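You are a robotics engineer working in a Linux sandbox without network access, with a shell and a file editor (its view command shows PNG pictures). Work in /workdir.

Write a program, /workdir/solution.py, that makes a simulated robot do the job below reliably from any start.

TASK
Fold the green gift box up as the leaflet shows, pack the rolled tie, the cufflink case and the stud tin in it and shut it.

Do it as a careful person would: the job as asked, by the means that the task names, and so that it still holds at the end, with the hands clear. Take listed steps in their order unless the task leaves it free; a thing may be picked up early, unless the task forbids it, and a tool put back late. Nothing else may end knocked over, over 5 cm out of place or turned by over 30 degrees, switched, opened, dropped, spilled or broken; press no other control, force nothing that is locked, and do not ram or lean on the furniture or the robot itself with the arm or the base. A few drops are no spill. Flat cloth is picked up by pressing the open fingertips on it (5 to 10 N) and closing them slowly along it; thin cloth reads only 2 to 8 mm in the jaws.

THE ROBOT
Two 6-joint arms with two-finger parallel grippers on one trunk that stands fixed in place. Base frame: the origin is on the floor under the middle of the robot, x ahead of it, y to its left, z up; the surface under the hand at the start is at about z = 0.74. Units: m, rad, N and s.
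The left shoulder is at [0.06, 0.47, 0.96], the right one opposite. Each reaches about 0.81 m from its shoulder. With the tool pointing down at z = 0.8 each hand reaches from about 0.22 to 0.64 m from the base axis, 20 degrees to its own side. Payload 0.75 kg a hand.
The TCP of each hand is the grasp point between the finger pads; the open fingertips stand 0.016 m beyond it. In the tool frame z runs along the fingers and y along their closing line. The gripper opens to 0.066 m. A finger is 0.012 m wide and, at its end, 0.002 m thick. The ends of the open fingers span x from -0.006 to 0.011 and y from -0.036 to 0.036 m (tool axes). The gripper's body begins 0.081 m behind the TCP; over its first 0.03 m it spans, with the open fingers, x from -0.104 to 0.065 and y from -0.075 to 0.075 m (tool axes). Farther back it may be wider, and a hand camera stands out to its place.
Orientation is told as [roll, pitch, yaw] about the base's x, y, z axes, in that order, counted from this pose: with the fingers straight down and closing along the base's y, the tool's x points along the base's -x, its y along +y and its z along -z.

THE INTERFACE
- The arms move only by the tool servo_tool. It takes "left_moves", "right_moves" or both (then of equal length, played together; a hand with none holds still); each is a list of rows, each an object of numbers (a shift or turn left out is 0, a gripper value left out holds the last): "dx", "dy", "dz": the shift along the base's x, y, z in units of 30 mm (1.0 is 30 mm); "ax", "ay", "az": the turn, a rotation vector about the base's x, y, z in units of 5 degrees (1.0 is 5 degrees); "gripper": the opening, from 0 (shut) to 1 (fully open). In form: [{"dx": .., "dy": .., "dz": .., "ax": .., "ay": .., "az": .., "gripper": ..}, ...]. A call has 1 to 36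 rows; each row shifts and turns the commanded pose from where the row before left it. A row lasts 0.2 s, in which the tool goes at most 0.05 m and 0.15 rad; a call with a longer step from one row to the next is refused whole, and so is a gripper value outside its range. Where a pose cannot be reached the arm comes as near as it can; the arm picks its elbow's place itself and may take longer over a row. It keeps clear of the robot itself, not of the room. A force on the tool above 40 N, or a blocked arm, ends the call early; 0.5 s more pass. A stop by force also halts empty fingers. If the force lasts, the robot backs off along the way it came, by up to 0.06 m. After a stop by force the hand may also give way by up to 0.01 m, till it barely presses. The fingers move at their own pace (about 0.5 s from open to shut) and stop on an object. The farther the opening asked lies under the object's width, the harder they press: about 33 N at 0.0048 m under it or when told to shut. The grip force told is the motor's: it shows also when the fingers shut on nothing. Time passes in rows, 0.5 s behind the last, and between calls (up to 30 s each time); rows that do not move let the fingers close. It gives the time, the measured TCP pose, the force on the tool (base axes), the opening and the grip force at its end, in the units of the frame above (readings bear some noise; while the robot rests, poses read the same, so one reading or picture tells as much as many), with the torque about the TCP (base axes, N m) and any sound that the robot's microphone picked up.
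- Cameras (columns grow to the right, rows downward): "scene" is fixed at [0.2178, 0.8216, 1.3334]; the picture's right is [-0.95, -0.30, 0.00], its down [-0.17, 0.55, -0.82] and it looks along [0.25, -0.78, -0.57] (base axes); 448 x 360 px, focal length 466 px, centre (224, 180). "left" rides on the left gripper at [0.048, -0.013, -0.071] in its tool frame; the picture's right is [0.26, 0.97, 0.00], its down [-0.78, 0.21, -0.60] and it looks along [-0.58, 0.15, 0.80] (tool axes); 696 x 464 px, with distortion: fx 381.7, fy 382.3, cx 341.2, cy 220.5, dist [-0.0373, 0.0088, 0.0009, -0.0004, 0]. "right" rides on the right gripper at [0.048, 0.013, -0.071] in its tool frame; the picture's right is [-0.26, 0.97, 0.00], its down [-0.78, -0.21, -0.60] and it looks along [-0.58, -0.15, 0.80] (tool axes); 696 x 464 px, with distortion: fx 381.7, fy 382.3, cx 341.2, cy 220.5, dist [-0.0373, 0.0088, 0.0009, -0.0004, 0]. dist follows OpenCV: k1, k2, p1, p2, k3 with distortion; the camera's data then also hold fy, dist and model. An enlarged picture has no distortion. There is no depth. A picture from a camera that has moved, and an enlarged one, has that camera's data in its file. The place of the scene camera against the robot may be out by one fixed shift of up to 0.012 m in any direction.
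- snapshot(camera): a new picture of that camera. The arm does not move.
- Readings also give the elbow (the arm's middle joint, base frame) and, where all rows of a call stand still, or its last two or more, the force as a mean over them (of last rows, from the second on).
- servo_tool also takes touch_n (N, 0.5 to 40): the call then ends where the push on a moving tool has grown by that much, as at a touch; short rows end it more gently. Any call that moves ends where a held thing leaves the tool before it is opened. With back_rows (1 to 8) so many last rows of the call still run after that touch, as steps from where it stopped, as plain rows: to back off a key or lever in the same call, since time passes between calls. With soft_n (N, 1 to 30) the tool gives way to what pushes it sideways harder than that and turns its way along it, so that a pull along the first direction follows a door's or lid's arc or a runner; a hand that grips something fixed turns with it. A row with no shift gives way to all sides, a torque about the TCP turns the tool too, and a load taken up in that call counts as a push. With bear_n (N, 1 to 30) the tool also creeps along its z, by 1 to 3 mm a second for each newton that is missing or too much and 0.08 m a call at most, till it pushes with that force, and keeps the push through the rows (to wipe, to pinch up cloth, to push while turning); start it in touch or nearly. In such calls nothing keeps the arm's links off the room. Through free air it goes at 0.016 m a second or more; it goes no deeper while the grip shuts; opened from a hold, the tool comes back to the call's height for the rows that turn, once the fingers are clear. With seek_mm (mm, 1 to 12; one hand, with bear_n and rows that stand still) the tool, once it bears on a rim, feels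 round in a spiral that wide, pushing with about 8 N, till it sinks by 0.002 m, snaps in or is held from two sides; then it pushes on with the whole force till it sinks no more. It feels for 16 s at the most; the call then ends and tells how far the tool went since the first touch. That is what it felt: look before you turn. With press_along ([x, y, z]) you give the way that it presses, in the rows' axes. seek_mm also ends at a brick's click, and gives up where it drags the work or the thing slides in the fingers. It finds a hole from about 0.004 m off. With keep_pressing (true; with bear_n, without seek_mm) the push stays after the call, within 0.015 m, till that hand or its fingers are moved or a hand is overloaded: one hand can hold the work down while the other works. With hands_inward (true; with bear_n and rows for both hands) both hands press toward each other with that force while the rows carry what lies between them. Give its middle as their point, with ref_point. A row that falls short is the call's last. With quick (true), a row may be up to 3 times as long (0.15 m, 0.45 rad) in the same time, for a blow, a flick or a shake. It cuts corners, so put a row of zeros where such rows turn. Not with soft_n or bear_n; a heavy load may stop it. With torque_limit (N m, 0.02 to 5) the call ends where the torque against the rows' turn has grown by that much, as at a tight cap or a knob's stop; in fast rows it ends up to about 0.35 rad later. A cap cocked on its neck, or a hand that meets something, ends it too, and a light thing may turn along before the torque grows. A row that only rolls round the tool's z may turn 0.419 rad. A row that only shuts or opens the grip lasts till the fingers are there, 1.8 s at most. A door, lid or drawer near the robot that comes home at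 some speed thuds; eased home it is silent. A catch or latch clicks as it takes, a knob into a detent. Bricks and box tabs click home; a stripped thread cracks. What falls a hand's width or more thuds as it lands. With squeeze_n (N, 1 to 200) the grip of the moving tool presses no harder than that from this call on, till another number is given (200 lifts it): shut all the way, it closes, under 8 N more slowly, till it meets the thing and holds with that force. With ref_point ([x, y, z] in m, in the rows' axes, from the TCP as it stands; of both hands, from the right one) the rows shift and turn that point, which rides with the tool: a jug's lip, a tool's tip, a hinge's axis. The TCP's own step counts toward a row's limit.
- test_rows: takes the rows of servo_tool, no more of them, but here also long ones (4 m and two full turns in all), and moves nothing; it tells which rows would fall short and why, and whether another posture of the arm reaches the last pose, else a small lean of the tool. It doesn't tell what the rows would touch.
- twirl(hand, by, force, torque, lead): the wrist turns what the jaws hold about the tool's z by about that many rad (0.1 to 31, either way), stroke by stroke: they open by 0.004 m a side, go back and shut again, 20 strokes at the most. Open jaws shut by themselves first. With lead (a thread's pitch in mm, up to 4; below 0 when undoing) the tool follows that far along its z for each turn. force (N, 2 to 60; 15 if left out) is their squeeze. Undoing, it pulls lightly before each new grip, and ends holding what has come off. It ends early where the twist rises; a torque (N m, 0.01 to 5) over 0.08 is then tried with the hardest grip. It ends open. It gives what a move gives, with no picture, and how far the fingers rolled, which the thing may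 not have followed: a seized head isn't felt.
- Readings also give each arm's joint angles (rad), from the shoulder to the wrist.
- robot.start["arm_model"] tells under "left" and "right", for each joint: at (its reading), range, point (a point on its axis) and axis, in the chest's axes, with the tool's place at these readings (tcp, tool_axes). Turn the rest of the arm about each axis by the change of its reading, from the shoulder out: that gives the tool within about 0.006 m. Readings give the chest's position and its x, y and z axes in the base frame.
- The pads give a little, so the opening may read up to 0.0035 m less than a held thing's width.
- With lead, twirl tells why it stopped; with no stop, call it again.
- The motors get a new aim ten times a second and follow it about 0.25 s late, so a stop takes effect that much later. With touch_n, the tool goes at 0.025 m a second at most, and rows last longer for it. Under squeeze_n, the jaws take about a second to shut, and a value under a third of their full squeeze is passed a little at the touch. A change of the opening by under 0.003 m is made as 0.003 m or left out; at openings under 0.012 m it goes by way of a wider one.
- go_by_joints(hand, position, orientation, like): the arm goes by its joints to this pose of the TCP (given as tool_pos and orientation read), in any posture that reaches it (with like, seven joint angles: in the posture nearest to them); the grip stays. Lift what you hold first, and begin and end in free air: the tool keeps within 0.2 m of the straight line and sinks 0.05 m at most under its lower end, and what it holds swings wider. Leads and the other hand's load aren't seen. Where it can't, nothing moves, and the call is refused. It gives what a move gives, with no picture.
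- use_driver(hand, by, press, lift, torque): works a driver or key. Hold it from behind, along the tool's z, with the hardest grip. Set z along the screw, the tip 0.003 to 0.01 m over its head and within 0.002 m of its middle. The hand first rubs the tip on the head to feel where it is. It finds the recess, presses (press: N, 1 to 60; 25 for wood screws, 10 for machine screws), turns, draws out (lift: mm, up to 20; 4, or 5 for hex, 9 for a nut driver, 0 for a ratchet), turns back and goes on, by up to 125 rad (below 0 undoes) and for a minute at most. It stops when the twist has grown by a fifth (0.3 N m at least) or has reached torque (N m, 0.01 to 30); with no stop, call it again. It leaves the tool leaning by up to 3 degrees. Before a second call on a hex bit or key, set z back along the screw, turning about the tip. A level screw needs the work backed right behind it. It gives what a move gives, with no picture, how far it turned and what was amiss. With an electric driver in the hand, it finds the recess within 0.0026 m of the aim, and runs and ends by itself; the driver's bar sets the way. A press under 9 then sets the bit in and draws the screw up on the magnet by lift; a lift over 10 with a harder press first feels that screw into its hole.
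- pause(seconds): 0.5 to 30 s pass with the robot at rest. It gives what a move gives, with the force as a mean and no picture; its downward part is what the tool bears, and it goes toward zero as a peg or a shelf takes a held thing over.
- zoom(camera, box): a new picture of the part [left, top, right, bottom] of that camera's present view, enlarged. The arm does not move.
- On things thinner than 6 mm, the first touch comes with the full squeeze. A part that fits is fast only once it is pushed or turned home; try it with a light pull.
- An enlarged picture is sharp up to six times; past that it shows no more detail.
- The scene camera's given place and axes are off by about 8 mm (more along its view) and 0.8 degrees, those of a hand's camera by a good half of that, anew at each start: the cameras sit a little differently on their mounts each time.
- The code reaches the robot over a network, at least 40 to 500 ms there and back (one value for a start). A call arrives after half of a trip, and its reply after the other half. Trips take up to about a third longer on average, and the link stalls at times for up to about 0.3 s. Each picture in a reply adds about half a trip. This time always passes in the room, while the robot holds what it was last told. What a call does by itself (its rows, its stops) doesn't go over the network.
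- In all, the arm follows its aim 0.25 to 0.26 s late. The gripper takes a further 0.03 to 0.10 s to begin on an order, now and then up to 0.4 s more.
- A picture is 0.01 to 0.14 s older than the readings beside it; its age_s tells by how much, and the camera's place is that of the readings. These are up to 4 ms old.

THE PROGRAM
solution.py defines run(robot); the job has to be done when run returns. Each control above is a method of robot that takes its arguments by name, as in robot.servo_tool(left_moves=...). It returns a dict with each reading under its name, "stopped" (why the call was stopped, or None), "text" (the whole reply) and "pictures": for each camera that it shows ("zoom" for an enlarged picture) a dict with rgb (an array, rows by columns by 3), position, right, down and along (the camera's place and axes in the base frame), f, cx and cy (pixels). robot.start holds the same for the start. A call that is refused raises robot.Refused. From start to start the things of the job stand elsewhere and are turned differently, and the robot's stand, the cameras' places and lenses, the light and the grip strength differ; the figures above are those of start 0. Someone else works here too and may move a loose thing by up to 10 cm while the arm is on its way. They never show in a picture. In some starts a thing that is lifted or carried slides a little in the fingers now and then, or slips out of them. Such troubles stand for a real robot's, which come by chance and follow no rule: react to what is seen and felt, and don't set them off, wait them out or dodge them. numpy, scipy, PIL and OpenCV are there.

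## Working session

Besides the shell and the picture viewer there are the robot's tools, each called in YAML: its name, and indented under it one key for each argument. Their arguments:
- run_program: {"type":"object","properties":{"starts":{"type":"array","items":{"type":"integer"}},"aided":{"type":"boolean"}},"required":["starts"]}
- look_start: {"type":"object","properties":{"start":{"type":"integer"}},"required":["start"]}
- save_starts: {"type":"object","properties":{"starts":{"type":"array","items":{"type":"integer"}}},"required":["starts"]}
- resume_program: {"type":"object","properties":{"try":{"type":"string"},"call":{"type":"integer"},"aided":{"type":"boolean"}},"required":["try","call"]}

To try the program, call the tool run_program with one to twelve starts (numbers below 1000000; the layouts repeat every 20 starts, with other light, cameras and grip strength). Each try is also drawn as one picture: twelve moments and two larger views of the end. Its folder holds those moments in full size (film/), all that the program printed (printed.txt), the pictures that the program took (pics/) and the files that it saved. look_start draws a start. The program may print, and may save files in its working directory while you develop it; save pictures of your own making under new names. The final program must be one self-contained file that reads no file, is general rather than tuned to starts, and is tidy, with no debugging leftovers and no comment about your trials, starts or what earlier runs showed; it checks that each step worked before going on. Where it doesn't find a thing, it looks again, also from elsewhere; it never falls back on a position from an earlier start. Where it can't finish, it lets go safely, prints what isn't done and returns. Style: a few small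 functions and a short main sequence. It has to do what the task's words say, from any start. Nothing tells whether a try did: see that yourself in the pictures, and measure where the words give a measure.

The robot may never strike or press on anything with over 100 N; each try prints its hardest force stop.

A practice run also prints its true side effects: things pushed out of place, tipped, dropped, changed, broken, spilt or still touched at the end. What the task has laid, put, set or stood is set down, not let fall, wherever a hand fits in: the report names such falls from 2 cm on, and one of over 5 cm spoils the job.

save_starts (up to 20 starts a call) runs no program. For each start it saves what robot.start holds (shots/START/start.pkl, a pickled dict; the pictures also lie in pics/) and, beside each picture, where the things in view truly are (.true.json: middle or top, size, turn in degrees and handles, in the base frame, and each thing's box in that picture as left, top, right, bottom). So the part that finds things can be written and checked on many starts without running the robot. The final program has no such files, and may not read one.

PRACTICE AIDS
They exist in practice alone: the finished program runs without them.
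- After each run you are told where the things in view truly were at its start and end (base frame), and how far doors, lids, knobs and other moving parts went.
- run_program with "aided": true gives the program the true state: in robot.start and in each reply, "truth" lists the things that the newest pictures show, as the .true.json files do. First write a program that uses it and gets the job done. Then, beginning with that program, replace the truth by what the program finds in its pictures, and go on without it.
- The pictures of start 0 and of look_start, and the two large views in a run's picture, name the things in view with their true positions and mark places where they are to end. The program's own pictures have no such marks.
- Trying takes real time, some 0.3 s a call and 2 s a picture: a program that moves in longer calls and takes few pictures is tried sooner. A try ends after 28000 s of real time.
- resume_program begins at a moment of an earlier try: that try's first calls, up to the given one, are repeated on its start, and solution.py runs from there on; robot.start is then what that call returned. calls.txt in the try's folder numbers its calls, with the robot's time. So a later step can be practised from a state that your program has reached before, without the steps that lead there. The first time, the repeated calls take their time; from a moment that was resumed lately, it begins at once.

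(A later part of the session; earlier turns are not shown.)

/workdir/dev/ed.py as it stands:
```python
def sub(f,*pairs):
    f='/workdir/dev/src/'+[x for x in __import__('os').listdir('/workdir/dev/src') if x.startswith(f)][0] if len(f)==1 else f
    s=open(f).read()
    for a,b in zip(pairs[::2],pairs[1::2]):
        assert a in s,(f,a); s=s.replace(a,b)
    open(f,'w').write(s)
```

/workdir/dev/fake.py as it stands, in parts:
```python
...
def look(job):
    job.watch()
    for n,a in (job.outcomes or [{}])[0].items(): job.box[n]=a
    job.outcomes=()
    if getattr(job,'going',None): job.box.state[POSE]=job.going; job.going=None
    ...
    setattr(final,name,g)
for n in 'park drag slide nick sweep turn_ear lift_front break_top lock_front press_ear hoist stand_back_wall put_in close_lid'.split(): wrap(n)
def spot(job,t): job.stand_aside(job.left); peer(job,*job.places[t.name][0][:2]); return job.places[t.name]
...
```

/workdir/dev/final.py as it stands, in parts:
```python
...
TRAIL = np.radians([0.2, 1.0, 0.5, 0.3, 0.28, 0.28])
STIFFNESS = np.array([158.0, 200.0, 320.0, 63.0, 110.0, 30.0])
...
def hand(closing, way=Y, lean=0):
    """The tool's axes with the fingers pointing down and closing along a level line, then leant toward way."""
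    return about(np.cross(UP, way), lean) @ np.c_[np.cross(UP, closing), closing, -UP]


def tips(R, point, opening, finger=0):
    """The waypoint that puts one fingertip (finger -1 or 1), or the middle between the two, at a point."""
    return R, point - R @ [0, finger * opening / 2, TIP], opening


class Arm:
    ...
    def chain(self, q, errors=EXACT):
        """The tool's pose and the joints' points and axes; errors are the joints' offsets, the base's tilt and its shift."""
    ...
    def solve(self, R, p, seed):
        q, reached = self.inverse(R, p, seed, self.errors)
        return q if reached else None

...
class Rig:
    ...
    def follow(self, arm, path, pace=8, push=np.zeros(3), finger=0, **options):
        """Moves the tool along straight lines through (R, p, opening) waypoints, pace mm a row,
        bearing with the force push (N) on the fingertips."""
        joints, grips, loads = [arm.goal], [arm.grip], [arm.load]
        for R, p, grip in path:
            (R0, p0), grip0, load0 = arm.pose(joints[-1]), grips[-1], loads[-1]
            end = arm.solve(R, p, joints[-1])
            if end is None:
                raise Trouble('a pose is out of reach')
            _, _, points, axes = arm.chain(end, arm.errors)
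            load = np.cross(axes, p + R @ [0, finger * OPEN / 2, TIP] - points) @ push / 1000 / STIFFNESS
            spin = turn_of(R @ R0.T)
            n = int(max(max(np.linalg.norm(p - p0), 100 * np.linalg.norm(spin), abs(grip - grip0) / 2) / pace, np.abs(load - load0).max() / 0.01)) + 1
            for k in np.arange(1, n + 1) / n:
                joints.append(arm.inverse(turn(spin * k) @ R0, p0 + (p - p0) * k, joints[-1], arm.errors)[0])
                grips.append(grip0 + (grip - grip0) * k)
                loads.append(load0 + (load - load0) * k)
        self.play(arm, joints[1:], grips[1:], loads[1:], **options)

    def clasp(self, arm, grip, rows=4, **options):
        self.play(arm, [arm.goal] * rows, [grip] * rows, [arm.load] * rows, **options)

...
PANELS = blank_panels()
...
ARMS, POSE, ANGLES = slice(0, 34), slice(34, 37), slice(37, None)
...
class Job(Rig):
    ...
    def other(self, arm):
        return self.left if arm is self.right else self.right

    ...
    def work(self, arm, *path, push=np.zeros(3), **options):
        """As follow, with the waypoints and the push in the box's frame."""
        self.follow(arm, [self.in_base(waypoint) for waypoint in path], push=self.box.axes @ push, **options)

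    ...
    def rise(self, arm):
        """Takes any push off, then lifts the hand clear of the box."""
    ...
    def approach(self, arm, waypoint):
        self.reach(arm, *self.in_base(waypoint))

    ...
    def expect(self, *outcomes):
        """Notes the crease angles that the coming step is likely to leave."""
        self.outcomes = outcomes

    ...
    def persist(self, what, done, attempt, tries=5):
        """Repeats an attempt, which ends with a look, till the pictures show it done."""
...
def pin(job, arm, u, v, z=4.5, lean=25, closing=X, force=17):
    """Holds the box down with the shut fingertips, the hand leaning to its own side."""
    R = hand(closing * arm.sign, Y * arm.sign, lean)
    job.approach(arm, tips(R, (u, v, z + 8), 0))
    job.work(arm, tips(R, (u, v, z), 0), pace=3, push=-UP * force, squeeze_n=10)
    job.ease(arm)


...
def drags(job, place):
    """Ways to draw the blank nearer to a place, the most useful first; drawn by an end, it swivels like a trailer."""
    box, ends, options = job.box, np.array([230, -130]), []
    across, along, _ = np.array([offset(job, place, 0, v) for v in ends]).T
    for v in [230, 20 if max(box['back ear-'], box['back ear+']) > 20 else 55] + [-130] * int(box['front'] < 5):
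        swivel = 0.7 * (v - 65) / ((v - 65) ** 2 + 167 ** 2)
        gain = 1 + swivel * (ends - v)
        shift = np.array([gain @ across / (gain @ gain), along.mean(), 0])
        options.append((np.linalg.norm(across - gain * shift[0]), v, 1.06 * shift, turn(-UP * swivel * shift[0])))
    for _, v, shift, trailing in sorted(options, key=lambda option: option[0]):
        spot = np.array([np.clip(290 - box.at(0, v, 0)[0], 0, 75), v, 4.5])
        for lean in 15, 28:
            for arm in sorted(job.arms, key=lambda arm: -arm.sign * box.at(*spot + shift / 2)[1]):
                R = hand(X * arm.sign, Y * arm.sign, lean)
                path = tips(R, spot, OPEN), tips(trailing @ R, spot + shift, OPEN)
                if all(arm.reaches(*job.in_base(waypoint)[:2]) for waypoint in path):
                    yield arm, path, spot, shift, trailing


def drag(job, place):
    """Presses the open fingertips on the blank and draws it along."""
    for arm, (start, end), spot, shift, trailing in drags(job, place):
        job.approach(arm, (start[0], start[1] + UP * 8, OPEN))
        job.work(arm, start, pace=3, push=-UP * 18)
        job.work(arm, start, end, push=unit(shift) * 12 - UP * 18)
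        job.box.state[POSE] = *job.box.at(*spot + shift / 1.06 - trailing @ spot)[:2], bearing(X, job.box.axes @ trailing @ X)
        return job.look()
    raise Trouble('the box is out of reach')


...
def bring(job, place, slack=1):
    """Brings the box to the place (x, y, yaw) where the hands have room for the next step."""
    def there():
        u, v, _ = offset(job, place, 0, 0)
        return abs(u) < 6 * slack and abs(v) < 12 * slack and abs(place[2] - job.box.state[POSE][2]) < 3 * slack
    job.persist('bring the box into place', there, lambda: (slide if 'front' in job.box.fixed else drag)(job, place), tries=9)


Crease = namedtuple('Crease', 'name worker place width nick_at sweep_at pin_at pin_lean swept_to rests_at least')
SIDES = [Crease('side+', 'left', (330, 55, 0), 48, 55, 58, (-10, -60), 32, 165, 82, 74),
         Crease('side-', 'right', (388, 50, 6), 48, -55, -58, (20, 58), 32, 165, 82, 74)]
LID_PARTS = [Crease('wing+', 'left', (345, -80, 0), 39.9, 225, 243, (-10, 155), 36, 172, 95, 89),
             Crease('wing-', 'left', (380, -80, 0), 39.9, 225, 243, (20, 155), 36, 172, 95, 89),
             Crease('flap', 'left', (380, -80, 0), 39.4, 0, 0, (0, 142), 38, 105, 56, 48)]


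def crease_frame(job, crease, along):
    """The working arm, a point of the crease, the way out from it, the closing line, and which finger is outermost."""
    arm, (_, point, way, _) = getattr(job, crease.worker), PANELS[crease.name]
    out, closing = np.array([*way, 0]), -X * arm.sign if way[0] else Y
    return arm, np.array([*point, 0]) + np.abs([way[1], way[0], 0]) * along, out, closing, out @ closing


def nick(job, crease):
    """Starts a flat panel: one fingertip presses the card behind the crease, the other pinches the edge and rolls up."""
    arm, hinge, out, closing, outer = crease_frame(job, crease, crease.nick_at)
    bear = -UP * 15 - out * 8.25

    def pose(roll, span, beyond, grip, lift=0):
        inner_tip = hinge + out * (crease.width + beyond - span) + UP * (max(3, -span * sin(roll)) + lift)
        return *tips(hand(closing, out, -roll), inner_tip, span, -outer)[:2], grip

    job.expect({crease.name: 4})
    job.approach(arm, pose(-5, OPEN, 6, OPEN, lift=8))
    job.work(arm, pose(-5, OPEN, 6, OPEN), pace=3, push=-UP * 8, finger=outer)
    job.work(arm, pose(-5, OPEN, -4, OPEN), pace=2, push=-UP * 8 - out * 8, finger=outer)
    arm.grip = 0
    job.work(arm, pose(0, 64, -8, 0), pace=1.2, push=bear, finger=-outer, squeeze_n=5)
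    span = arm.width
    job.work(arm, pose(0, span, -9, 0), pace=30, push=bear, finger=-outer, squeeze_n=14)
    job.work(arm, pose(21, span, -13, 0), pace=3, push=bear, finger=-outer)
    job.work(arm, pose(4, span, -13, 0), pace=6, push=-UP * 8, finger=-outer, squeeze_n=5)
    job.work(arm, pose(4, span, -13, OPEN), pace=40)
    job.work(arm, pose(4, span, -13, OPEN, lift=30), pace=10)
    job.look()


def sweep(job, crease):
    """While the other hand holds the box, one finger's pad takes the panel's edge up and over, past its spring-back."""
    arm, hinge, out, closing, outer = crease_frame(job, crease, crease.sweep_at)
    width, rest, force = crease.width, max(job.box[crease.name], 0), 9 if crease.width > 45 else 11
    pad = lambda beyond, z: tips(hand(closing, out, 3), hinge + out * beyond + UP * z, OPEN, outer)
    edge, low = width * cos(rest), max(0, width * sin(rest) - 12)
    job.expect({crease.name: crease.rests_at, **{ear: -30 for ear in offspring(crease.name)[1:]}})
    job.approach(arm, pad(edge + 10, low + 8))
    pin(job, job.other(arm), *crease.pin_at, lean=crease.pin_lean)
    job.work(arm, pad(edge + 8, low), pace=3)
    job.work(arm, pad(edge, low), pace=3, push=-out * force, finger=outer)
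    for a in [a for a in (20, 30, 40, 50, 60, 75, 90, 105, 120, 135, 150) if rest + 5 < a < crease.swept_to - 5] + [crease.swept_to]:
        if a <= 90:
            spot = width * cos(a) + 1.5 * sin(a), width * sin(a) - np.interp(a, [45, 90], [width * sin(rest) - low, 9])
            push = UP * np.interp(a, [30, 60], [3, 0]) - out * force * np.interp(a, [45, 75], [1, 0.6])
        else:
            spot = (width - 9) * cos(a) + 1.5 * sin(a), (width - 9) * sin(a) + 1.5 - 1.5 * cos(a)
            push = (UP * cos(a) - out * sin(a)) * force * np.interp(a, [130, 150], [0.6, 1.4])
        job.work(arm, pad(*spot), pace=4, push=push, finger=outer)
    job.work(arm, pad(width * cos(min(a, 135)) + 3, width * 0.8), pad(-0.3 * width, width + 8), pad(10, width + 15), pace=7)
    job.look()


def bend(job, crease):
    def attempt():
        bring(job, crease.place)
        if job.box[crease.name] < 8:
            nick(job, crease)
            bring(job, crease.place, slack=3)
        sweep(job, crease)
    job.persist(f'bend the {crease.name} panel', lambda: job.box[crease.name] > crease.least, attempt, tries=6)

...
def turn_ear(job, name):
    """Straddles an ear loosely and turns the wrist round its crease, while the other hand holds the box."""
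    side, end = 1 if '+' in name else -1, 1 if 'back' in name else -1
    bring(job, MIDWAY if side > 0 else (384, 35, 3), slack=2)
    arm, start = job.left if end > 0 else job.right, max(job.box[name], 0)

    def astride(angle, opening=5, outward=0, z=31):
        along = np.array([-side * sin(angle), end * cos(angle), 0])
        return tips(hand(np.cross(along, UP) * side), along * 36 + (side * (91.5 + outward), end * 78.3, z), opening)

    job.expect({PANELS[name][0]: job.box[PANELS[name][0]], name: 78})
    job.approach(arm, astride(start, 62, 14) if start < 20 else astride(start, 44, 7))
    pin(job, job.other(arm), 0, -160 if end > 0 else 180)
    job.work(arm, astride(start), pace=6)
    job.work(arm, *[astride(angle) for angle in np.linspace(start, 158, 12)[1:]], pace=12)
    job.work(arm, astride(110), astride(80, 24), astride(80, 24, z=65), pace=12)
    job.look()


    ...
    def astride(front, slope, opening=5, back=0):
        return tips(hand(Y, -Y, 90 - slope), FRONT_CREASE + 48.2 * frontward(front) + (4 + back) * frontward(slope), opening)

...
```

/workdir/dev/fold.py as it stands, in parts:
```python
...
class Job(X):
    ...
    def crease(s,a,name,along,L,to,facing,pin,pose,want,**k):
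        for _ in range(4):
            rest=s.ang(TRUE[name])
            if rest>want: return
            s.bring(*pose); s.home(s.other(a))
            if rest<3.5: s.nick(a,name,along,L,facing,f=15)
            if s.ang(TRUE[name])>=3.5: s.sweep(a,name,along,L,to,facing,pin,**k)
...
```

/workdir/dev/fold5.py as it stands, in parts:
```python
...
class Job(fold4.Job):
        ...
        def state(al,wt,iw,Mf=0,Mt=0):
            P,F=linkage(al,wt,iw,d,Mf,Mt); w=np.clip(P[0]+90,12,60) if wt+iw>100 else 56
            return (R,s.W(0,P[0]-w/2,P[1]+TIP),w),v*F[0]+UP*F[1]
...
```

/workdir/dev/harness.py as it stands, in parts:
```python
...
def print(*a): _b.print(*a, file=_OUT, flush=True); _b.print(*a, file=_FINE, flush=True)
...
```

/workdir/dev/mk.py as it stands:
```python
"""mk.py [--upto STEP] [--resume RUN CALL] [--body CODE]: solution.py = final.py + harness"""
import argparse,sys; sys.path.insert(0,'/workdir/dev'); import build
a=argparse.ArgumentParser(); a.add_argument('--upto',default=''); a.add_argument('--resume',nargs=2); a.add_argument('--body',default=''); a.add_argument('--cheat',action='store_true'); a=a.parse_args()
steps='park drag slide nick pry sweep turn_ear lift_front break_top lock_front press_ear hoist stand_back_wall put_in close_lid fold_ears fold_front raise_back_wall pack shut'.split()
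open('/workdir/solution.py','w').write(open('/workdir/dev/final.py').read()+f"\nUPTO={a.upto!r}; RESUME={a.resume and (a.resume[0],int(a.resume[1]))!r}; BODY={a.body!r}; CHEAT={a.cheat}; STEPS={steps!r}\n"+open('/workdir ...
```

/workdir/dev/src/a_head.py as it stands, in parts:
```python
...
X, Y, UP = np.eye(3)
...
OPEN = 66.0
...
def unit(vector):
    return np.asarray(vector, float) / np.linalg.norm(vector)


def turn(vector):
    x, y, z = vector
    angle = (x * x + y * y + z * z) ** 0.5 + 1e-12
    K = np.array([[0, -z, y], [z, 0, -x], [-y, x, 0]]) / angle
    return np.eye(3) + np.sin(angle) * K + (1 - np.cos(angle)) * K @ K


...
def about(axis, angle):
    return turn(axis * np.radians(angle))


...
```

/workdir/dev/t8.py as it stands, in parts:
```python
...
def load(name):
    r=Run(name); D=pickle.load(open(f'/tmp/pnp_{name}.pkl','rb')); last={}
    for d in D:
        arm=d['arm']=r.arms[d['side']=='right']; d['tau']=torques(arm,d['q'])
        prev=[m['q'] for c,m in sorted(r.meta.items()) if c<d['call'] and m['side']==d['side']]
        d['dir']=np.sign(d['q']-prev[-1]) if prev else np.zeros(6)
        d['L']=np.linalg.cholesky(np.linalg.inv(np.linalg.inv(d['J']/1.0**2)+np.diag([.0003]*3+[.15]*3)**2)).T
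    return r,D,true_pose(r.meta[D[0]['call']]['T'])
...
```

```bash
cd /workdir; for s in 3 12 6; do echo "## $s"; grep -A13 -m1 -E '^nick side\+' runs/070_start$s/fine.txt | sed 's/  */ /g; s/\[ /[/g' | cut -c1-130 | tail -n 10; done; cat dev/clear.py
```

```text
## 3
 122 l [137.3 53.5 0.5] [73.3 52.8 6.6] w 64.3 F [-19.7 20. 19.9] | [338. 55. 1.] 
 123 l [136.7 53.6 0.5] [71. 52.9 6.1] w 65.9 F [19. -7.4 6.1] | [332. 54. 1.] 
 124 l [136.6 53. 3.4] [74.2 53.2 3.4] w 62.4 F [14.8 -7.5 14. ] | [325. 54. 1.] s+=3
 125 l [136.3 52.9 3.4] [74.2 53.1 3.4] w 62.1 F [9.3 -0.2 13.5] | [325. 54. 1.] s+=3
 126 l [93. 53.6 9.5] [78. 53.8 4.1] w 16.0 F [1.2 -2.6 4.7] | [327. 53. 1.] 
 127 l [81.5 54.9 3.5] [81.5 54.9 3.5] w 0.0 F [-12.9 8.2 11. ] | [342. 49. 1.] 
 128 l [136.4 53.6 8.7] [71. 55. 4.1] w 65.6 F [-3.2 3.3 -4. ] | [328. 51. 2.] 
 129 l [133.5 48.2 35.6] [68.1 50.2 30.8] w 65.6 F [2.4 -1.5 -5.8] | [328. 51. 2.] 
 130 l [134.1 46.7 114.4] [68.6 48.6 110. ] w 65.6 F [0.4 0.8 -5.5] | [328. 51. 2.] 
 131 l [70.5 133.2 257.8] [115.1 181.2 256.4] w 65.6 F [11.7 -9.3 3.3] | [328. 51. 2.] 
## 12
 184 l [145. 59.6 0.6] [81.1 58.1 6.8] w 64.2 F [-19. 19.1 20.8] | [324. 54. 0.] 
 185 l [144.2 58.5 0.8] [78.5 57. 6.8] w 66.0 F [17.6 -6.1 6.2] | [319. 54. 0.] 
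 186 l [143.9 58.5 3.3] [85.4 57.9 3.5] w 58.5 F [14.6 -7.2 14.7] | [311. 53. 0.] s+=3
 187 l [143.6 58.3 3.3] [85.4 57.7 3.6] w 58.2 F [-3.8 10. 24.2] | [311. 53. 0.] s+=3
 188 l [106.2 57.6 10.3] [88.6 57.7 4. ] w 18.7 F [1.6 -2.4 4.6] | [312. 52. 0.] s+=5
 189 l [90.3 58.7 3.1] [90.3 58.7 3.1] w 0.0 F [-14.5 8.1 14. ] | [328. 48. 0.] s+=5
 190 l [148.4 58.2 8.1] [82.7 58.7 3.7] w 65.8 F [-0.6 1.5 -4.5] | [313. 50. 1.] s+=5
 191 l [142.2 54.8 31.3] [76.5 56.1 27.6] w 65.8 F [-0.4 2.4 -6.2] | [313. 50. 1.] s+=5
 192 l [142.1 52.1 115.7] [76.4 53.5 112.2] w 65.8 F [-0.5 1.8 -6. ] | [313. 50. 1.] s+=5
 193 l [75.2 139.5 260.6] [121.4 186.3 259. ] w 65.8 F [12.1 -8.7 2.9] | [313. 50. 1.] s+=5
## 6
 112 l [143.6 63.5 -0.4] [79.5 62.1 5.9] w 64.4 F [-19.5 18.2 18.2] | [330. 45. -1.] 
 113 l [138.5 61.9 -0.3] [72.8 60.2 5.9] w 66.0 F [17.8 -7. 7.2] | [325. 44. -1.] 
 114 l [138.8 61.5 2.2] [78.7 60.9 2.6] w 60.1 F [15.6 -6.9 14.6] | [317. 44. -1.] s+=3
 115 l [138.7 61.7 2.1] [78.6 61.1 2.5] w 60.1 F [-2.4 9. 22.6] | [317. 44. -1.] s+=3
 116 l [106.8 61.1 12.1] [82.9 61.2 3.5] w 25.4 F [4.1 -3.7 9.8] | [317. 43. -1.] s+=4
 117 l [84.5 62.2 2.7] [84.5 62.2 2.7] w 0.0 F [-12.3 9.1 13.7] | [334. 40. -1.] s+=4
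 118 l [141.1 61. 7.6] [75.6 61.3 3.1] w 65.7 F [1.3 -1.4 -4.9] | [320. 42. 0.] s+=4
 119 l [138.1 56. 34.4] [72.6 57. 30. ] w 65.7 F [-1.5 2.3 -6.2] | [320. 42. 0.] s+=4
 120 l [139.6 51.8 116.1] [74.1 53.1 111.9] w 65.7 F [-1. 1.8 -6.2] | [320. 42. 0.] s+=4
 121 l [68.1 141.4 262.4] [114. 188.4 261.1] w 65.7 F [9.5 -8.9 1. ] | [320. 42. 0.] s+=4
"""dev: clearances of the hands (point clouds)"""
import numpy as np
from scipy.spatial import cKDTree
from card import PANELS, NAMES, panel_frames, SLABS
def box(x0,x1,y0,y1,s0,s1,d=7):
    g=[np.linspace(a,b,int(abs(b-a)/d)+2) for a,b in ((x0,x1),(y0,y1),(16-s0,16-s1))]
    P=np.stack(np.meshgrid(*g),-1).reshape(-1,3); return P[((P==P.min(0))|(P==P.max(0))).any(1)]
BODY={'rail':box(-20,20,-75,75,90,112),'cam':box(20,65,-22,22,90,110),'d405':box(-104,-50,-21,21,113,147),'body':box(-35,35,-35,35,112,230,10)}
def cloud(w,s0=0):
    F=[]
    for s in np.arange(s0,88,6.):
        k=min(s,68)/68
        for x in np.linspace(-5.5-21.5*k,5.5+24.5*k,5):
            for y in (w/2+5*(s>62),w/2+1.5+23*min(s,55)/55): F+=[(x,y,16-s),(x,-y,16-s)]
    parts={'finger':np.array(F),**BODY}
    return np.vstack(list(parts.values())),np.concatenate([[k]*len(v) for k,v in parts.items()])
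def card_gap(P,angles,skip=()):
    fr=panel_frames([angles.get(n,0) for n in NAMES]); best=(1e9,'',0)
    for n,(N,off) in zip(NAMES,SLABS):
        if n in skip: continue
        R,t=fr[n]; d=(((P-t)@R)@N.T-off).max(1); i=d.argmin()
        if d[i]<best[0]: best=(d[i],n,i)
    return best
def report(poses,o,B,angles,skip=()):
    """poses: side -> (R,p,w)"""
    out={}; W={}
    for side,(R,p,w) in poses.items():
        P,L=cloud(w,42); P=P@R.T+p; W[side]=P,L
        d,n,i=card_gap((P-o)@B,angles,skip); out[side[0]+'-card']=(d,f'{L[i]}/{n}')
        d=np.maximum(P[:,0]-180,P[:,2]-833); i=d.argmin(); out[side[0]+'-plate']=(d[i],L[i])
        foot=np.where(P[:,1]>-95,np.minimum(488+0.21*(P[:,1]+85),np.where(P[:,1]>50,512-0.05*(P[:,1]-60),1e3)),1e3)
        d=foot+0.6*(P[:,2]-740)-P[:,0]; i=d.argmin(); out[side[0]+'-leaf']=(d[i],L[i])
    d,j=cKDTree(W['left'][0]).query(W['right'][0]); i=d.argmin(); out['hands']=(d[i],f"{W['left'][1][j[i]]}/{W['right'][1][i]}")
    return out
```

```bash
cd /workdir; cat > dev/t7.py <<'E'
import sys,pickle; sys.path.insert(0,'/workdir/dev'); import build, final
from final import *
np.set_printoptions(precision=1,suppress=True,linewidth=190)
class Fake:
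    class Refused(Exception): pass
    def __init__(s,n): s.start=pickle.load(open(f'/workdir/shots/{n}/start.pkl','rb'))
def play(job,arm,joints,grips,loads=None,**k):
    turned=arm.goal+arm.load; out=[]
    for arm.goal,arm.grip,arm.load in zip(joints,grips,np.zeros_like(joints) if loads is None else loads):
        q=arm.goal+arm.load; moved=np.abs(q-turned)>0.002
        arm.sense,turned=np.where(moved,np.sign(q-turned),arm.sense),np.where(moved,q,turned)
        R,p,points,axes=arm.chain(arm.goal); J=np.c_[np.cross(axes,p-points)/1000,axes]
        out.append(-np.linalg.solve(J,STIFFNESS*(arm.load+TRAIL*arm.sense))[:3])
    arm.q=arm.aim=arm.goal; arm.width=max(arm.grip,60 if arm.grip==0 else 0)
    if arm.load.any(): print('  ',arm.side[0],len(joints),'last',out[-1],'max %.0f'%np.linalg.norm(out,axis=1).max(), arm.sense)
Job.play=play; Job.look=lambda job:None
job=Job(Fake(3)); job.box.state[POSE]=330,55,0
print('nick'); nick(job,SIDES[0]); job.box['side+']=5
print('sweep'); sweep(job,SIDES[0])
job.box.state[POSE]=305,193,1; print('drag'); drag(job,(330,55,0))
job.box.state[POSE]=324,53,5; print('drag'); drag(job,(388,50,6))
job.box.state[POSE]=384,51,5; job.box['side-']=5; print('sweep'); sweep(job,SIDES[1])
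E
python3 dev/t7.py; grep -A22 -m1 -E '^sweep side\+' runs/070_start12/fine.txt | sed 's/  */ /g; s/\[ /[/g' | cut -c1-130
```

```text
nick
   l 3 last [ 7.9 -5.9 15.5] max 18 [ 1.  1.  1.  1. -1. -1.]
   l 5 last [ 33.2 -21.2   2.3] max 39 [ 1. -1.  1.  1. -1.  1.]
   l 8 last [ 30.8 -20.    9.2] max 39 [ 1. -1.  1. -1. -1.  1.]
   l 1 last [-12.5  22.   20.8] max 33 [ 1.  1. -1. -1.  1.  1.]
   l 13 last [ 24.8 -18.6   8.9] max 37 [ 1. -1.  1. -1. -1.  1.]
   l 5 last [-20.9  19.4  13.8] max 32 [-1.  1. -1.  1.  1. -1.]
sweep
   r 5 last [ 4.4  7.8 27.1] max 29 [-1.  1.  1.  1. -1. -1.]
   r 1 last [ 0. -0. 17.] max 17 [0. 0. 0. 0. 0. 0.]
   l 3 last [ 33.5 -20.7  -5.8] max 40 [ 1. -1.  1.  1. -1.  1.]
   l 4 last [ 30.6 -18.2 -10.2] max 37 [ 1. -1.  1.  1.  1.  1.]
   l 3 last [ 30.4 -18.2  -9.8] max 37 [ 1. -1.  1.  1.  1.  1.]
   l 3 last [ 30.  -18.   -8.5] max 36 [ 1. -1.  1.  1.  1.  1.]
   l 2 last [ 31.4 -20.1  -5. ] max 38 [ 1. -1.  1.  1. -1.  1.]
   l 2 last [ 29.5 -19.8  -3.9] max 37 [ 1. -1.  1.  1. -1.  1.]
   l 3 last [ 26.6 -19.4  -3.8] max 35 [ 1. -1.  1. -1. -1.  1.]
   l 4 last [ 25.6 -19.1  -4. ] max 33 [ 1. -1.  1. -1. -1.  1.]
   l 3 last [ 24.7 -18.8  -2.7] max 32 [ 1. -1.  1. -1. -1.  1.]
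   l 3 last [ 23.4 -18.6  -1.7] max 31 [ 1. -1.  1. -1. -1.  1.]
   l 3 last [10.7 -4.  14. ] max 30 [ 1.  1.  1.  1. -1.  1.]
   l 3 last [11.9 -4.1 19.8] max 23 [ 1.  1.  1.  1. -1.  1.]
   l 3 last [ 8.8 -4.2 20.9] max 23 [ 1.  1.  1. -1. -1.  1.]
drag
   l 3 last [ 4.6 -5.5 33.6] max 34 [-1.  1.  1.  1. -1. -1.]
   l 21 last [-15.3  29.6  25. ] max 42 [ 1.  1. -1. -1.  1.  1.]
drag
   l 4 last [ 5.  -4.6 28.6] max 29 [ 1.  1.  1.  1. -1. -1.]
   l 12 last [-29.9  15.6  24.9] max 42 [-1.  1. -1. -1.  1. -1.]
sweep
   l 5 last [ 6.1 -5.5 27.5] max 29 [-1.  1.  1.  1. -1. -1.]
   l 1 last [ 0.  0. 17.] max 17 [0. 0. 0. 0. 0. 0.]
   r 3 last [-22.  -25.5   6.1] max 34 [-1.  1. -1. -1.  1. -1.]
   r 4 last [-13.5  -7.2 -11.2] max 19 [-1. -1. -1. -1.  1. -1.]
   r 3 last [-13.5  -7.1 -11.3] max 19 [-1. -1. -1. -1.  1. -1.]
   r 3 last [-13.5  -7.1 -10.3] max 19 [-1. -1. -1. -1.  1. -1.]
   r 2 last [-22.8 -26.5   3.1] max 35 [-1.  1. -1.  1.  1. -1.]
   r 2 last [-22.1 -26.7   3.8] max 35 [-1.  1. -1.  1.  1. -1.]
   r 3 last [-21.3 -27.2   3.5] max 35 [-1.  1. -1.  1.  1. -1.]
   r 4 last [-22.4 -27.9   3.4] max 36 [-1.  1. -1.  1.  1. -1.]
   r 3 last [-23.2 -28.6   4.6] max 37 [-1.  1. -1.  1.  1. -1.]
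   r 3 last [-23.6 -29.3   6. ] max 38 [-1.  1. -1.  1.  1. -1.]
   r 3 last [-25.  -30.    8.7] max 40 [-1.  1. -1.  1.  1. -1.]
   r 3 last [-24.8 -27.2  17.1] max 41 [-1.  1. -1. -1. -1. -1.]
   r 3 last [-20.6 -28.4  18.9] max 40 [ 1.  1. -1.  1. -1. -1.]
sweep side+ t=376
 200 l [134.4 76.4 173.9] [97.8 130.8 180. ] w 65.8 F [-11.4 11.1 -1.2] | [313. 50. 1.] s+=5
 201 l [150.7 62.8 108.6] [85.3 62.3 114.9] w 65.8 F [-9.5 9.4 0.2] | [313. 50. 1.] s+=5
 202 l [150.5 64.9 6.9] [84.8 64. 10.9] w 65.8 F [3.4 -2.1 3.1] | [313. 50. 1.] s+=5
 203 r [-8.4 -63.3 113.5] [-8.4 -63.3 113.5] w 0.0 F [3.1 4.1 3.5] | [313. 50. 1.] s+=5
 204 r [-5.7 -60.3 13.1] [-5.7 -60.3 13.1] w 0.0 F [-4.3 -7.6 4.8] | [313. 50. 1.] s+=5
 205 r [-7. -61.6 6.7] [-7. -61.6 6.7] w 0.0 F [1.5 -1. 27.7] | [313. 50. 1.] s+=5
 206 r [-6.9 -61.6 6.6] [-6.9 -61.6 6.6] w 0.0 F [-1.2 -3. 22.9] | [313. 50. 1.] s+=5
 207 l [150.4 60. 0.5] [84.7 59.2 3.6] w 65.8 F [-9.1 10.3 4.1] | [313. 50. 1.] s+=5
 208 l [143.1 57.2 0.6] [77.2 57.4 4.3] w 66.0 F [19. -11.8 0.3] | [313. 50. 2.] s+=5
 209 l [143.1 56.9 4.6] [77.4 58.7 9.9] w 66.0 F [18.1 -10.1 -6.2] | [309. 51. 4.] s+=10
 210 l [140.7 57.3 12.1] [74.9 58.9 17.2] w 66.0 F [18.2 -8.7 -7.2] | [309. 51. 4.] s+=19
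 211 l [139.8 56. 17.9] [74.1 58.6 23. ] w 66.0 F [17.6 -9.3 -8.5] | [307. 52. 5.] s+=26
 212 l [135.8 57.1 24.5] [70.1 59.5 29.5] w 66.0 F [18.1 -7.4 -5.5] | [306. 52. 5.] s+=35
 213 l [131.8 57. 29.4] [66. 59.2 33.8] w 66.0 F [18.4 -7.6 -2.9] | [306. 52. 5.] s+=43
 214 l [124.5 56.3 35.9] [58.6 59. 39.5] w 66.0 F [16.8 -8.2 -0.2] | [306. 52. 5.] s+=56
 215 l [106.4 52.9 36.7] [40.7 56.6 40.4] w 66.0 F [12.6 -9.7 -1.4] | [306. 52. 5.] s+=79
 216 l [95.7 52.9 37.4] [29.9 57.1 41.1] w 66.0 F [13. -12.2 -2.4] | [306. 52. 5.] s+=94
 217 l [86.7 52.9 35.4] [20.9 57. 38.9] w 66.0 F [10.9 -11.4 0.7] | [306. 52. 5.] s+=109
 218 l [73.7 53.1 26.7] [8. 57. 31.2] w 66.0 F [5.6 -3.5 8.4] | [306. 52. 5.] s+=135
 219 l [71. 53.1 22.4] [5.2 56.6 26.5] w 66.0 F [9.3 -5.2 17.5] | [306. 52. 5.] s+=143 fe+=-15 be+=-15
 220 l [69. 53. 19.3] [3.6 56.3 22.5] w 65.5 F [4.8 -3.3 27.3] | [306. 52. 5.] s+=150 fe+=-36 be+=-36
 221 l [115.2 52.3 60.9] [49.6 56.4 64.6] w 65.8 F [-9.7 10.8 0.4] | [306. 52. 5.] s+=80 fe+=-20 be+=-20
```

```bash
cd /workdir; cat > dev/t8.py <<'E'
import sys,pickle,glob; sys.path.insert(0,'/workdir/dev'); import build, final
from final import *
import __main__
for n in ('Thing','Crease'): 
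    if hasattr(final,n): setattr(__main__,n,getattr(final,n))
np.set_printoptions(precision=1,suppress=True,linewidth=190)
for d in sorted(glob.glob('/workdir/runs/%s_*'%sys.argv[1])):
    L=pickle.load(open(d+'/log.pkl','rb'))['looks']
    for a,b in zip(L,L[1:]):
        pred=pickle.loads(b['before'])['box']['state'][POSE]; p0=a['after'][POSE]; p1=b['after'][POSE]
        if np.abs(pred-p0).max()>1e-6 and np.abs(pred-p0).max()>0.5: print(d[-8:],b['call'],'from',p0,'wanted',pred-p0,'got',p1-p0)
E
python3 dev/t8.py 070
```

```text
_start12 108 from [437.  250.6 -33.9] wanted [-161.5 -165.2    9.7] got [-161.7 -169.7   11.2]
_start12 120 from [275.3  80.9 -22.7] wanted [ 58.3 -48.4  11.5] got [ 76.3 -45.2   8. ]
_start12 132 from [351.6  35.6 -14.6] wanted [-35.3  24.4   9.3] got [-39.2  23.7   9. ]
_start12 144 from [312.4  59.4  -5.6] wanted [19.8 -5.1  3.3] got [26.9 -1.8  3. ]
_start12 156 from [339.3  57.6  -2.6] wanted [-10.1  -2.4   2.3] got [-15.5  -7.5   1.6]
_start12 168 from [323.9  50.1  -1. ] wanted [6.1 4.9 1. ] got [14.1 11.8  1.8]
_start12 180 from [337.9  61.9   0.8] wanted [-7.5 -6.9 -1.2] got [-9.8 -6.6 -0.9]
_start12 243 from [310.9  52.5   5.2] wanted [77.4 -2.5  1.1] got [ 81.7 -10.    0.6]
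_start12 306 from [403.8  47.3   6.2] wanted [-15.8   2.7  -0.2] got [-21.6   1.6  -0.2]
_start12 401 from [427.6  64.7  10.5] wanted [-43.  -31.3  -7.8] got [-54.6 -40.   -6.9]
_start12 432 from [371.9  22.5   2.5] wanted [12.1 12.5  0.7] got [18.5 13.4  1.1]
_start12 463 from [390.7  35.5   3.6] wanted [-45.5 -30.5  -2.8] got [-55.6 -40.2  -4.5]
_start18 74 from [388.5   6.1 -13.3] wanted [-53.4  54.2  14.8] got [-60.5  62.5  15. ]
_start18 96 from [328.2  68.5   1.7] wanted [  4.1 -13.4  -0.9] got [  4.  -11.7  -0.6]
_start18 159 from [317.6  53.6   4.7] wanted [70.2 -3.6  1. ] got [ 73.4 -10.4   0.2]
_start18 222 from [399.8  43.6   5.8] wanted [-12.1   6.4  -0.2] got [-10.4   2.6   0. ]
_start18 285 from [399.   48.3   7.8] wanted [-11.    1.6  -1.7] got [-13.2   5.6  -1.2]
_start18 399 from [402.5  61.2   8.1] wanted [-14.1 -11.3  -2.5] got [-17.3 -13.1  -1.6]
_start18 430 from [407.2  58.6   9. ] wanted [-18.9  -8.8  -3.2] got [-25.5 -11.3  -2.6]
0_start3 118 from [304.  189.5   0.2] wanted [  26.4 -134.5    0.4] got [  29.6 -137.3    0.5]
0_start3 191 from [322.4  48.7   4.8] wanted [12.5  6.8 -3. ] got [13.3  0.3 -1.9]
0_start3 254 from [320.1  42.9   7.1] wanted [69.4  7.3  1. ] got [76.2  1.3  0.3]
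0_start3 266 from [396.4  44.2   7.4] wanted [-8.5  5.8 -1.2] got [-11.7  10.9  -1. ]
0_start3 380 from [404.1  60.8   9.2] wanted [-21.9 -26.8  -4.2] got [-24.2 -28.2  -3.9]
0_start3 430 from [376.2  32.1   5.1] wanted [-30.9 -27.8  -5.4] got [-36.4 -33.4  -4.7]
0_start6 108 from [473.3 126.7  -0.3] wanted [-145.   -71.6   -2. ] got [-142.3  -78.2    0. ]
0_start6 171 from [317.   48.2   3.2] wanted [69.6  1.7  1. ] got [71.3 -5.9  0.4]
0_start6 234 from [397.9  47.1   4.7] wanted [-8.4  3.1  1.9] got [-10.7   0.2   1.4]
0_start6 263 from [403.6  51.6   7.4] wanted [-14.6  -1.6  -2.4] got [-18.8  -1.8  -1.7]
0_start6 377 from [405.1  56.   10.5] wanted [-18.3  -6.6  -3.1] got [-21.2  -7.6  -2.5]
0_start6 440 from [394.2  53.7   9.5] wanted [-8.2 -4.2 -1.4] got [-8.7 -4.2 -0.8]
```

```bash
cd /workdir/dev; python3 - <<'E'
from ed import sub
sub('b', "np.abs(load - load0).max() / 0.01)", "np.abs(load - load0).max() / 0.006)")
sub('h', "v, 1.06 * shift, turn(", "v, shift, turn(",
 "tips(trailing @ R, spot + shift, OPEN)", "tips(trailing @ R, spot + 1.06 * shift - 4.5 * unit(shift), OPEN)",
 "spot + shift / 1.06 - trailing", "spot + shift - trailing",
'''Crease = namedtuple('Crease', 'name worker place width nick_at sweep_at pin_at pin_lean swept_to rests_at least')
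SIDES = [Crease('side+', 'left', (330, 55, 0), 48, 55, 58, (-10, -60), 32, 165, 82, 74),
         Crease('side-', 'right', (388, 50, 6), 48, -55, -58, (20, 58), 32, 165, 82, 74)]
LID_PARTS = [Crease('wing+', 'left', (345, -80, 0), 39.9, 225, 243, (-10, 155), 36, 172, 95, 89),
             Crease('wing-', 'left', (380, -80, 0), 39.9, 225, 243, (20, 155), 36, 172, 95, 89),
             Crease('flap', 'left', (380, -80, 0), 39.4, 0, 0, (0, 142), 38, 105, 56, 48)]


def crease_frame(job, crease, along):
    """The working arm, a point of the crease, the way out from it, the closing line, and which finger is outermost."""
    arm, (_, point, way, _) = getattr(job, crease.worker), PANELS[crease.name]
    out, closing = np.array([*way, 0]), -X * arm.sign if way[0] else Y
    return arm, np.array([*point, 0]) + np.abs([way[1], way[0], 0]) * along, out, closing, out @ closing
''',
'''Crease = namedtuple('Crease', 'name worker place width along pin_at pin_lean swept_to rests_at least')
SIDES = [Crease('side+', 'left', (330, 55, 0), 48, 57, (-10, -60), 32, 165, 82, 74),
         Crease('side-', 'right', (388, 50, 6), 48, -57, (20, 58), 32, 165, 82, 74)]
LID_PARTS = [Crease('wing+', 'left', (355, -80, 0), 39.9, 243, (-10, 155), 36, 172, 95, 89),
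             Crease('wing-', 'left', (380, -80, 0), 39.9, 243, (20, 155), 36, 172, 95, 89),
             Crease('flap', 'left', (380, -80, 0), 39.4, 0, (0, 142), 38, 105, 56, 48)]
LEVERS = {'side-': ((-101, -35), 1, 33), 'wing+': ((96, 195), -1, 33), 'wing-': ((-96, 195), 1, 33), 'flap': ((-20, 292), -1, 36)}


def crease_frame(job, crease):
    """The working arm, a point of the crease, the way out from it, the closing line, and which finger is outermost."""
    arm, (_, point, way, _) = getattr(job, crease.worker), PANELS[crease.name]
    out, closing = np.array([*way, 0]), -X * arm.sign if way[0] else Y
    return arm, np.array([*point, 0]) + np.abs([way[1], way[0], 0]) * crease.along, out, closing, out @ closing
''',
"crease_frame(job, crease, crease.nick_at)", "crease_frame(job, crease)",
"crease_frame(job, crease, crease.sweep_at)", "crease_frame(job, crease)",
'''def sweep(job, crease):''',
'''def lever(job, crease):
    """Starts a flat panel: one hand holds it down beside its crease, the other tilts the box up by a side wall."""
    (holder, hinge, out, _, _), (pin_at, side, most) = crease_frame(job, crease), LEVERS[crease.name]
    arm, handle = job.other(holder), np.array([side * 91.5, 48, 28])

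    def tilted(angle, opening=0):
        Q = about(np.cross(UP, out), angle)
        return tips(Q @ hand(-X * arm.sign, Y * arm.sign, 15), hinge + Q @ (handle - hinge), opening)

    job.expect({crease.name: 11})
    job.approach(arm, tilted(0, 40))
    job.clasp(arm, 0, squeeze_n=20)
    pin(job, holder, *pin_at, force=20)
    job.work(arm, *[tilted(angle) for angle in np.linspace(0, most, 5)[1:]], pace=7, push=UP * 3)
    job.work(arm, tilted(most - 11), tilted(most - 22), pace=10)
    job.rise(holder)
    job.work(arm, tilted(0), tilted(0, 30))
    job.look()


def sweep(job, crease):''',
'''        bring(job, crease.place)
        if job.box[crease.name] < 8:
            nick(job, crease)
            bring(job, crease.place, slack=3)
        sweep(job, crease)
    job.persist(f'bend the {crease.name} panel', lambda: job.box[crease.name] > crease.least, attempt, tries=6)''',
'''        flat = job.box[crease.name] < 3.5
        bring(job, crease.place, slack=1.2 if flat else 2)
        (sweep if not flat else lever if crease.name in LEVERS else nick)(job, crease)
    job.persist(f'bend the {crease.name} panel', lambda: job.box[crease.name] > crease.least, attempt, tries=9)''')
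sub('i', "job.work(arm, astride(110), astride(80, 24),", "job.work(arm, astride(140, 10), astride(110, 14), astride(80, 24),")
sub('/workdir/dev/mk.py','nick pry sweep','nick lever sweep')
sub('/workdir/dev/fake.py','nick sweep turn','nick lever sweep turn')
E
cd ..; python3 dev/fake.py -v 3 2>&1 | cut -c1-200
```

```text
start 3
  cal {}
  park rolled tie {'r-leaf': (-87, np.str_('finger'))}
  park stud tin {}
  park cufflink case {}
  parked [array([ 550., -290.]), array([ 370., -290.]), array([ 460., -290.])]
  drag (330, 55, 0) {}
  nick side+ {}
  sweep side+ {'hands': (24, 'cam/d405')}
  drag (388, 50, 6) {}
  drag (388, 50, 6) {}
  lever side- {'l-leaf': (25, np.str_('rail'))}
  sweep side- {'r-plate': (14, np.str_('rail')), 'hands': (24, 'd405/cam')}
  turn_ear back ear- {}
  turn_ear front ear- {}
  drag (345, 5, 0) {}
  turn_ear back ear+ {}
  turn_ear front ear+ {}
  lift_front {}
  break_top {}
  lock_front {}
  slide (355, -80, 0) {}
  lever wing+ {'r-plate': (17, np.str_('rail')), 'l-leaf': (20, np.str_('rail'))}
  sweep wing+ {'l-leaf': (20, np.str_('finger')), 'hands': (11, 'cam/d405')}
  slide (380, -80, 0) {}
  lever wing- {'r-leaf': (10, np.str_('rail')), 'l-plate': (23, np.str_('rail'))}
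  sweep wing- {'l-plate': (17, np.str_('rail')), 'hands': (1, 'rail/d405')}
bend the flap panel: a pose is out of reach
  sweep flap {'hands': (14, 'rail/d405')}
  slide (338, -25, 0) {}
  press_ear back ear+ {}
  press_ear back ear- {'l-plate': (16, np.str_('rail'))}
  hoist {}
  stand_back_wall {}
  put_in rolled tie {}
  put_in cufflink case {}
  put_in stud tin {}
  close_lid {}
[604, 5590]
```

```bash
cd /workdir/dev; python3 - <<'E'
from ed import sub
sub('h', "39.9, 243, (-10, 155)", "39.9, 245, (-10, 150)", "39.9, 243, (20, 155)", "39.9, 247, (20, 146)",
 "hand(-X * arm.sign, Y * arm.sign, 15), hinge", "hand(X * arm.sign, Y * arm.sign, 30), hinge")
E
cd ..; python3 dev/fake.py -v 3 2>&1 | grep -E 'lever|sweep|bend' | cut -c1-200
```

```text
  sweep side+ {'hands': (24, 'cam/d405')}
   JUMP left ['g', 'lever', 'work', 'follow'] [[ 42.  23. 109.  25.  10. -76.]
   JUMP left ['g', 'lever', 'work', 'follow'] [[ 45.  19. 113. -16.   4. -35.]
  lever side- {'l-leaf': (16, np.str_('rail'))}
  sweep side- {'r-plate': (14, np.str_('rail')), 'hands': (24, 'd405/cam')}
  lever wing+ {'r-plate': (9, np.str_('rail')), 'l-leaf': (20, np.str_('rail'))}
  sweep wing+ {'l-leaf': (20, np.str_('finger')), 'hands': (15, 'cam/d405')}
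  lever wing- {'r-leaf': (-3, np.str_('rail')), 'l-plate': (23, np.str_('rail'))}
  sweep wing- {'l-plate': (17, np.str_('rail')), 'hands': (6, 'rail/d405')}
  lever flap {}
  sweep flap {'hands': (14, 'rail/d405')}
```

```bash
cd /workdir/dev; python3 - <<'E'
from ed import sub
sub('h', "hand(X * arm.sign, Y * arm.sign, 30), hinge", "hand(-X * arm.sign, Y * arm.sign, lean), hinge",
"LEVERS = {'side-': ((-101, -35), 1, 33), 'wing+': ((96, 195), -1, 33), 'wing-': ((-96, 195), 1, 33), 'flap': ((-20, 292), -1, 36)}",
"LEVERS = {'side-': ((-101, -35), 1, 5, 33), 'wing+': ((96, 195), -1, 10, 33),\n          'wing-': ((-96, 195), 1, 15, 33), 'flap': ((-20, 292), -1, 32, 36)}",
"(pin_at, side, most)", "(pin_at, side, lean, most)", "(380, -80, 0)", "(376, -80, 0)")
E
cd ..; python3 dev/fake.py -v 3 2>&1 | grep -E 'lever|sweep|bend|\[' | cut -c1-200; python3 dev/mk.py --cheat
```

```text
  parked [array([ 550., -290.]), array([ 370., -290.]), array([ 460., -290.])]
  sweep side+ {'hands': (24, 'cam/d405')}
  lever side- {}
  sweep side- {'r-plate': (14, np.str_('rail')), 'hands': (24, 'd405/cam')}
  lever wing+ {'r-plate': (20, np.str_('rail')), 'l-leaf': (20, np.str_('rail'))}
  sweep wing+ {'l-leaf': (20, np.str_('finger')), 'hands': (15, 'cam/d405')}
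  lever wing- {'r-leaf': (14, np.str_('rail')), 'l-plate': (19, np.str_('rail'))}
  sweep wing- {'l-plate': (13, np.str_('rail')), 'hands': (6, 'rail/d405')}
  lever flap {}
  sweep flap {'hands': (14, 'rail/d405')}
[605, 5626]
```

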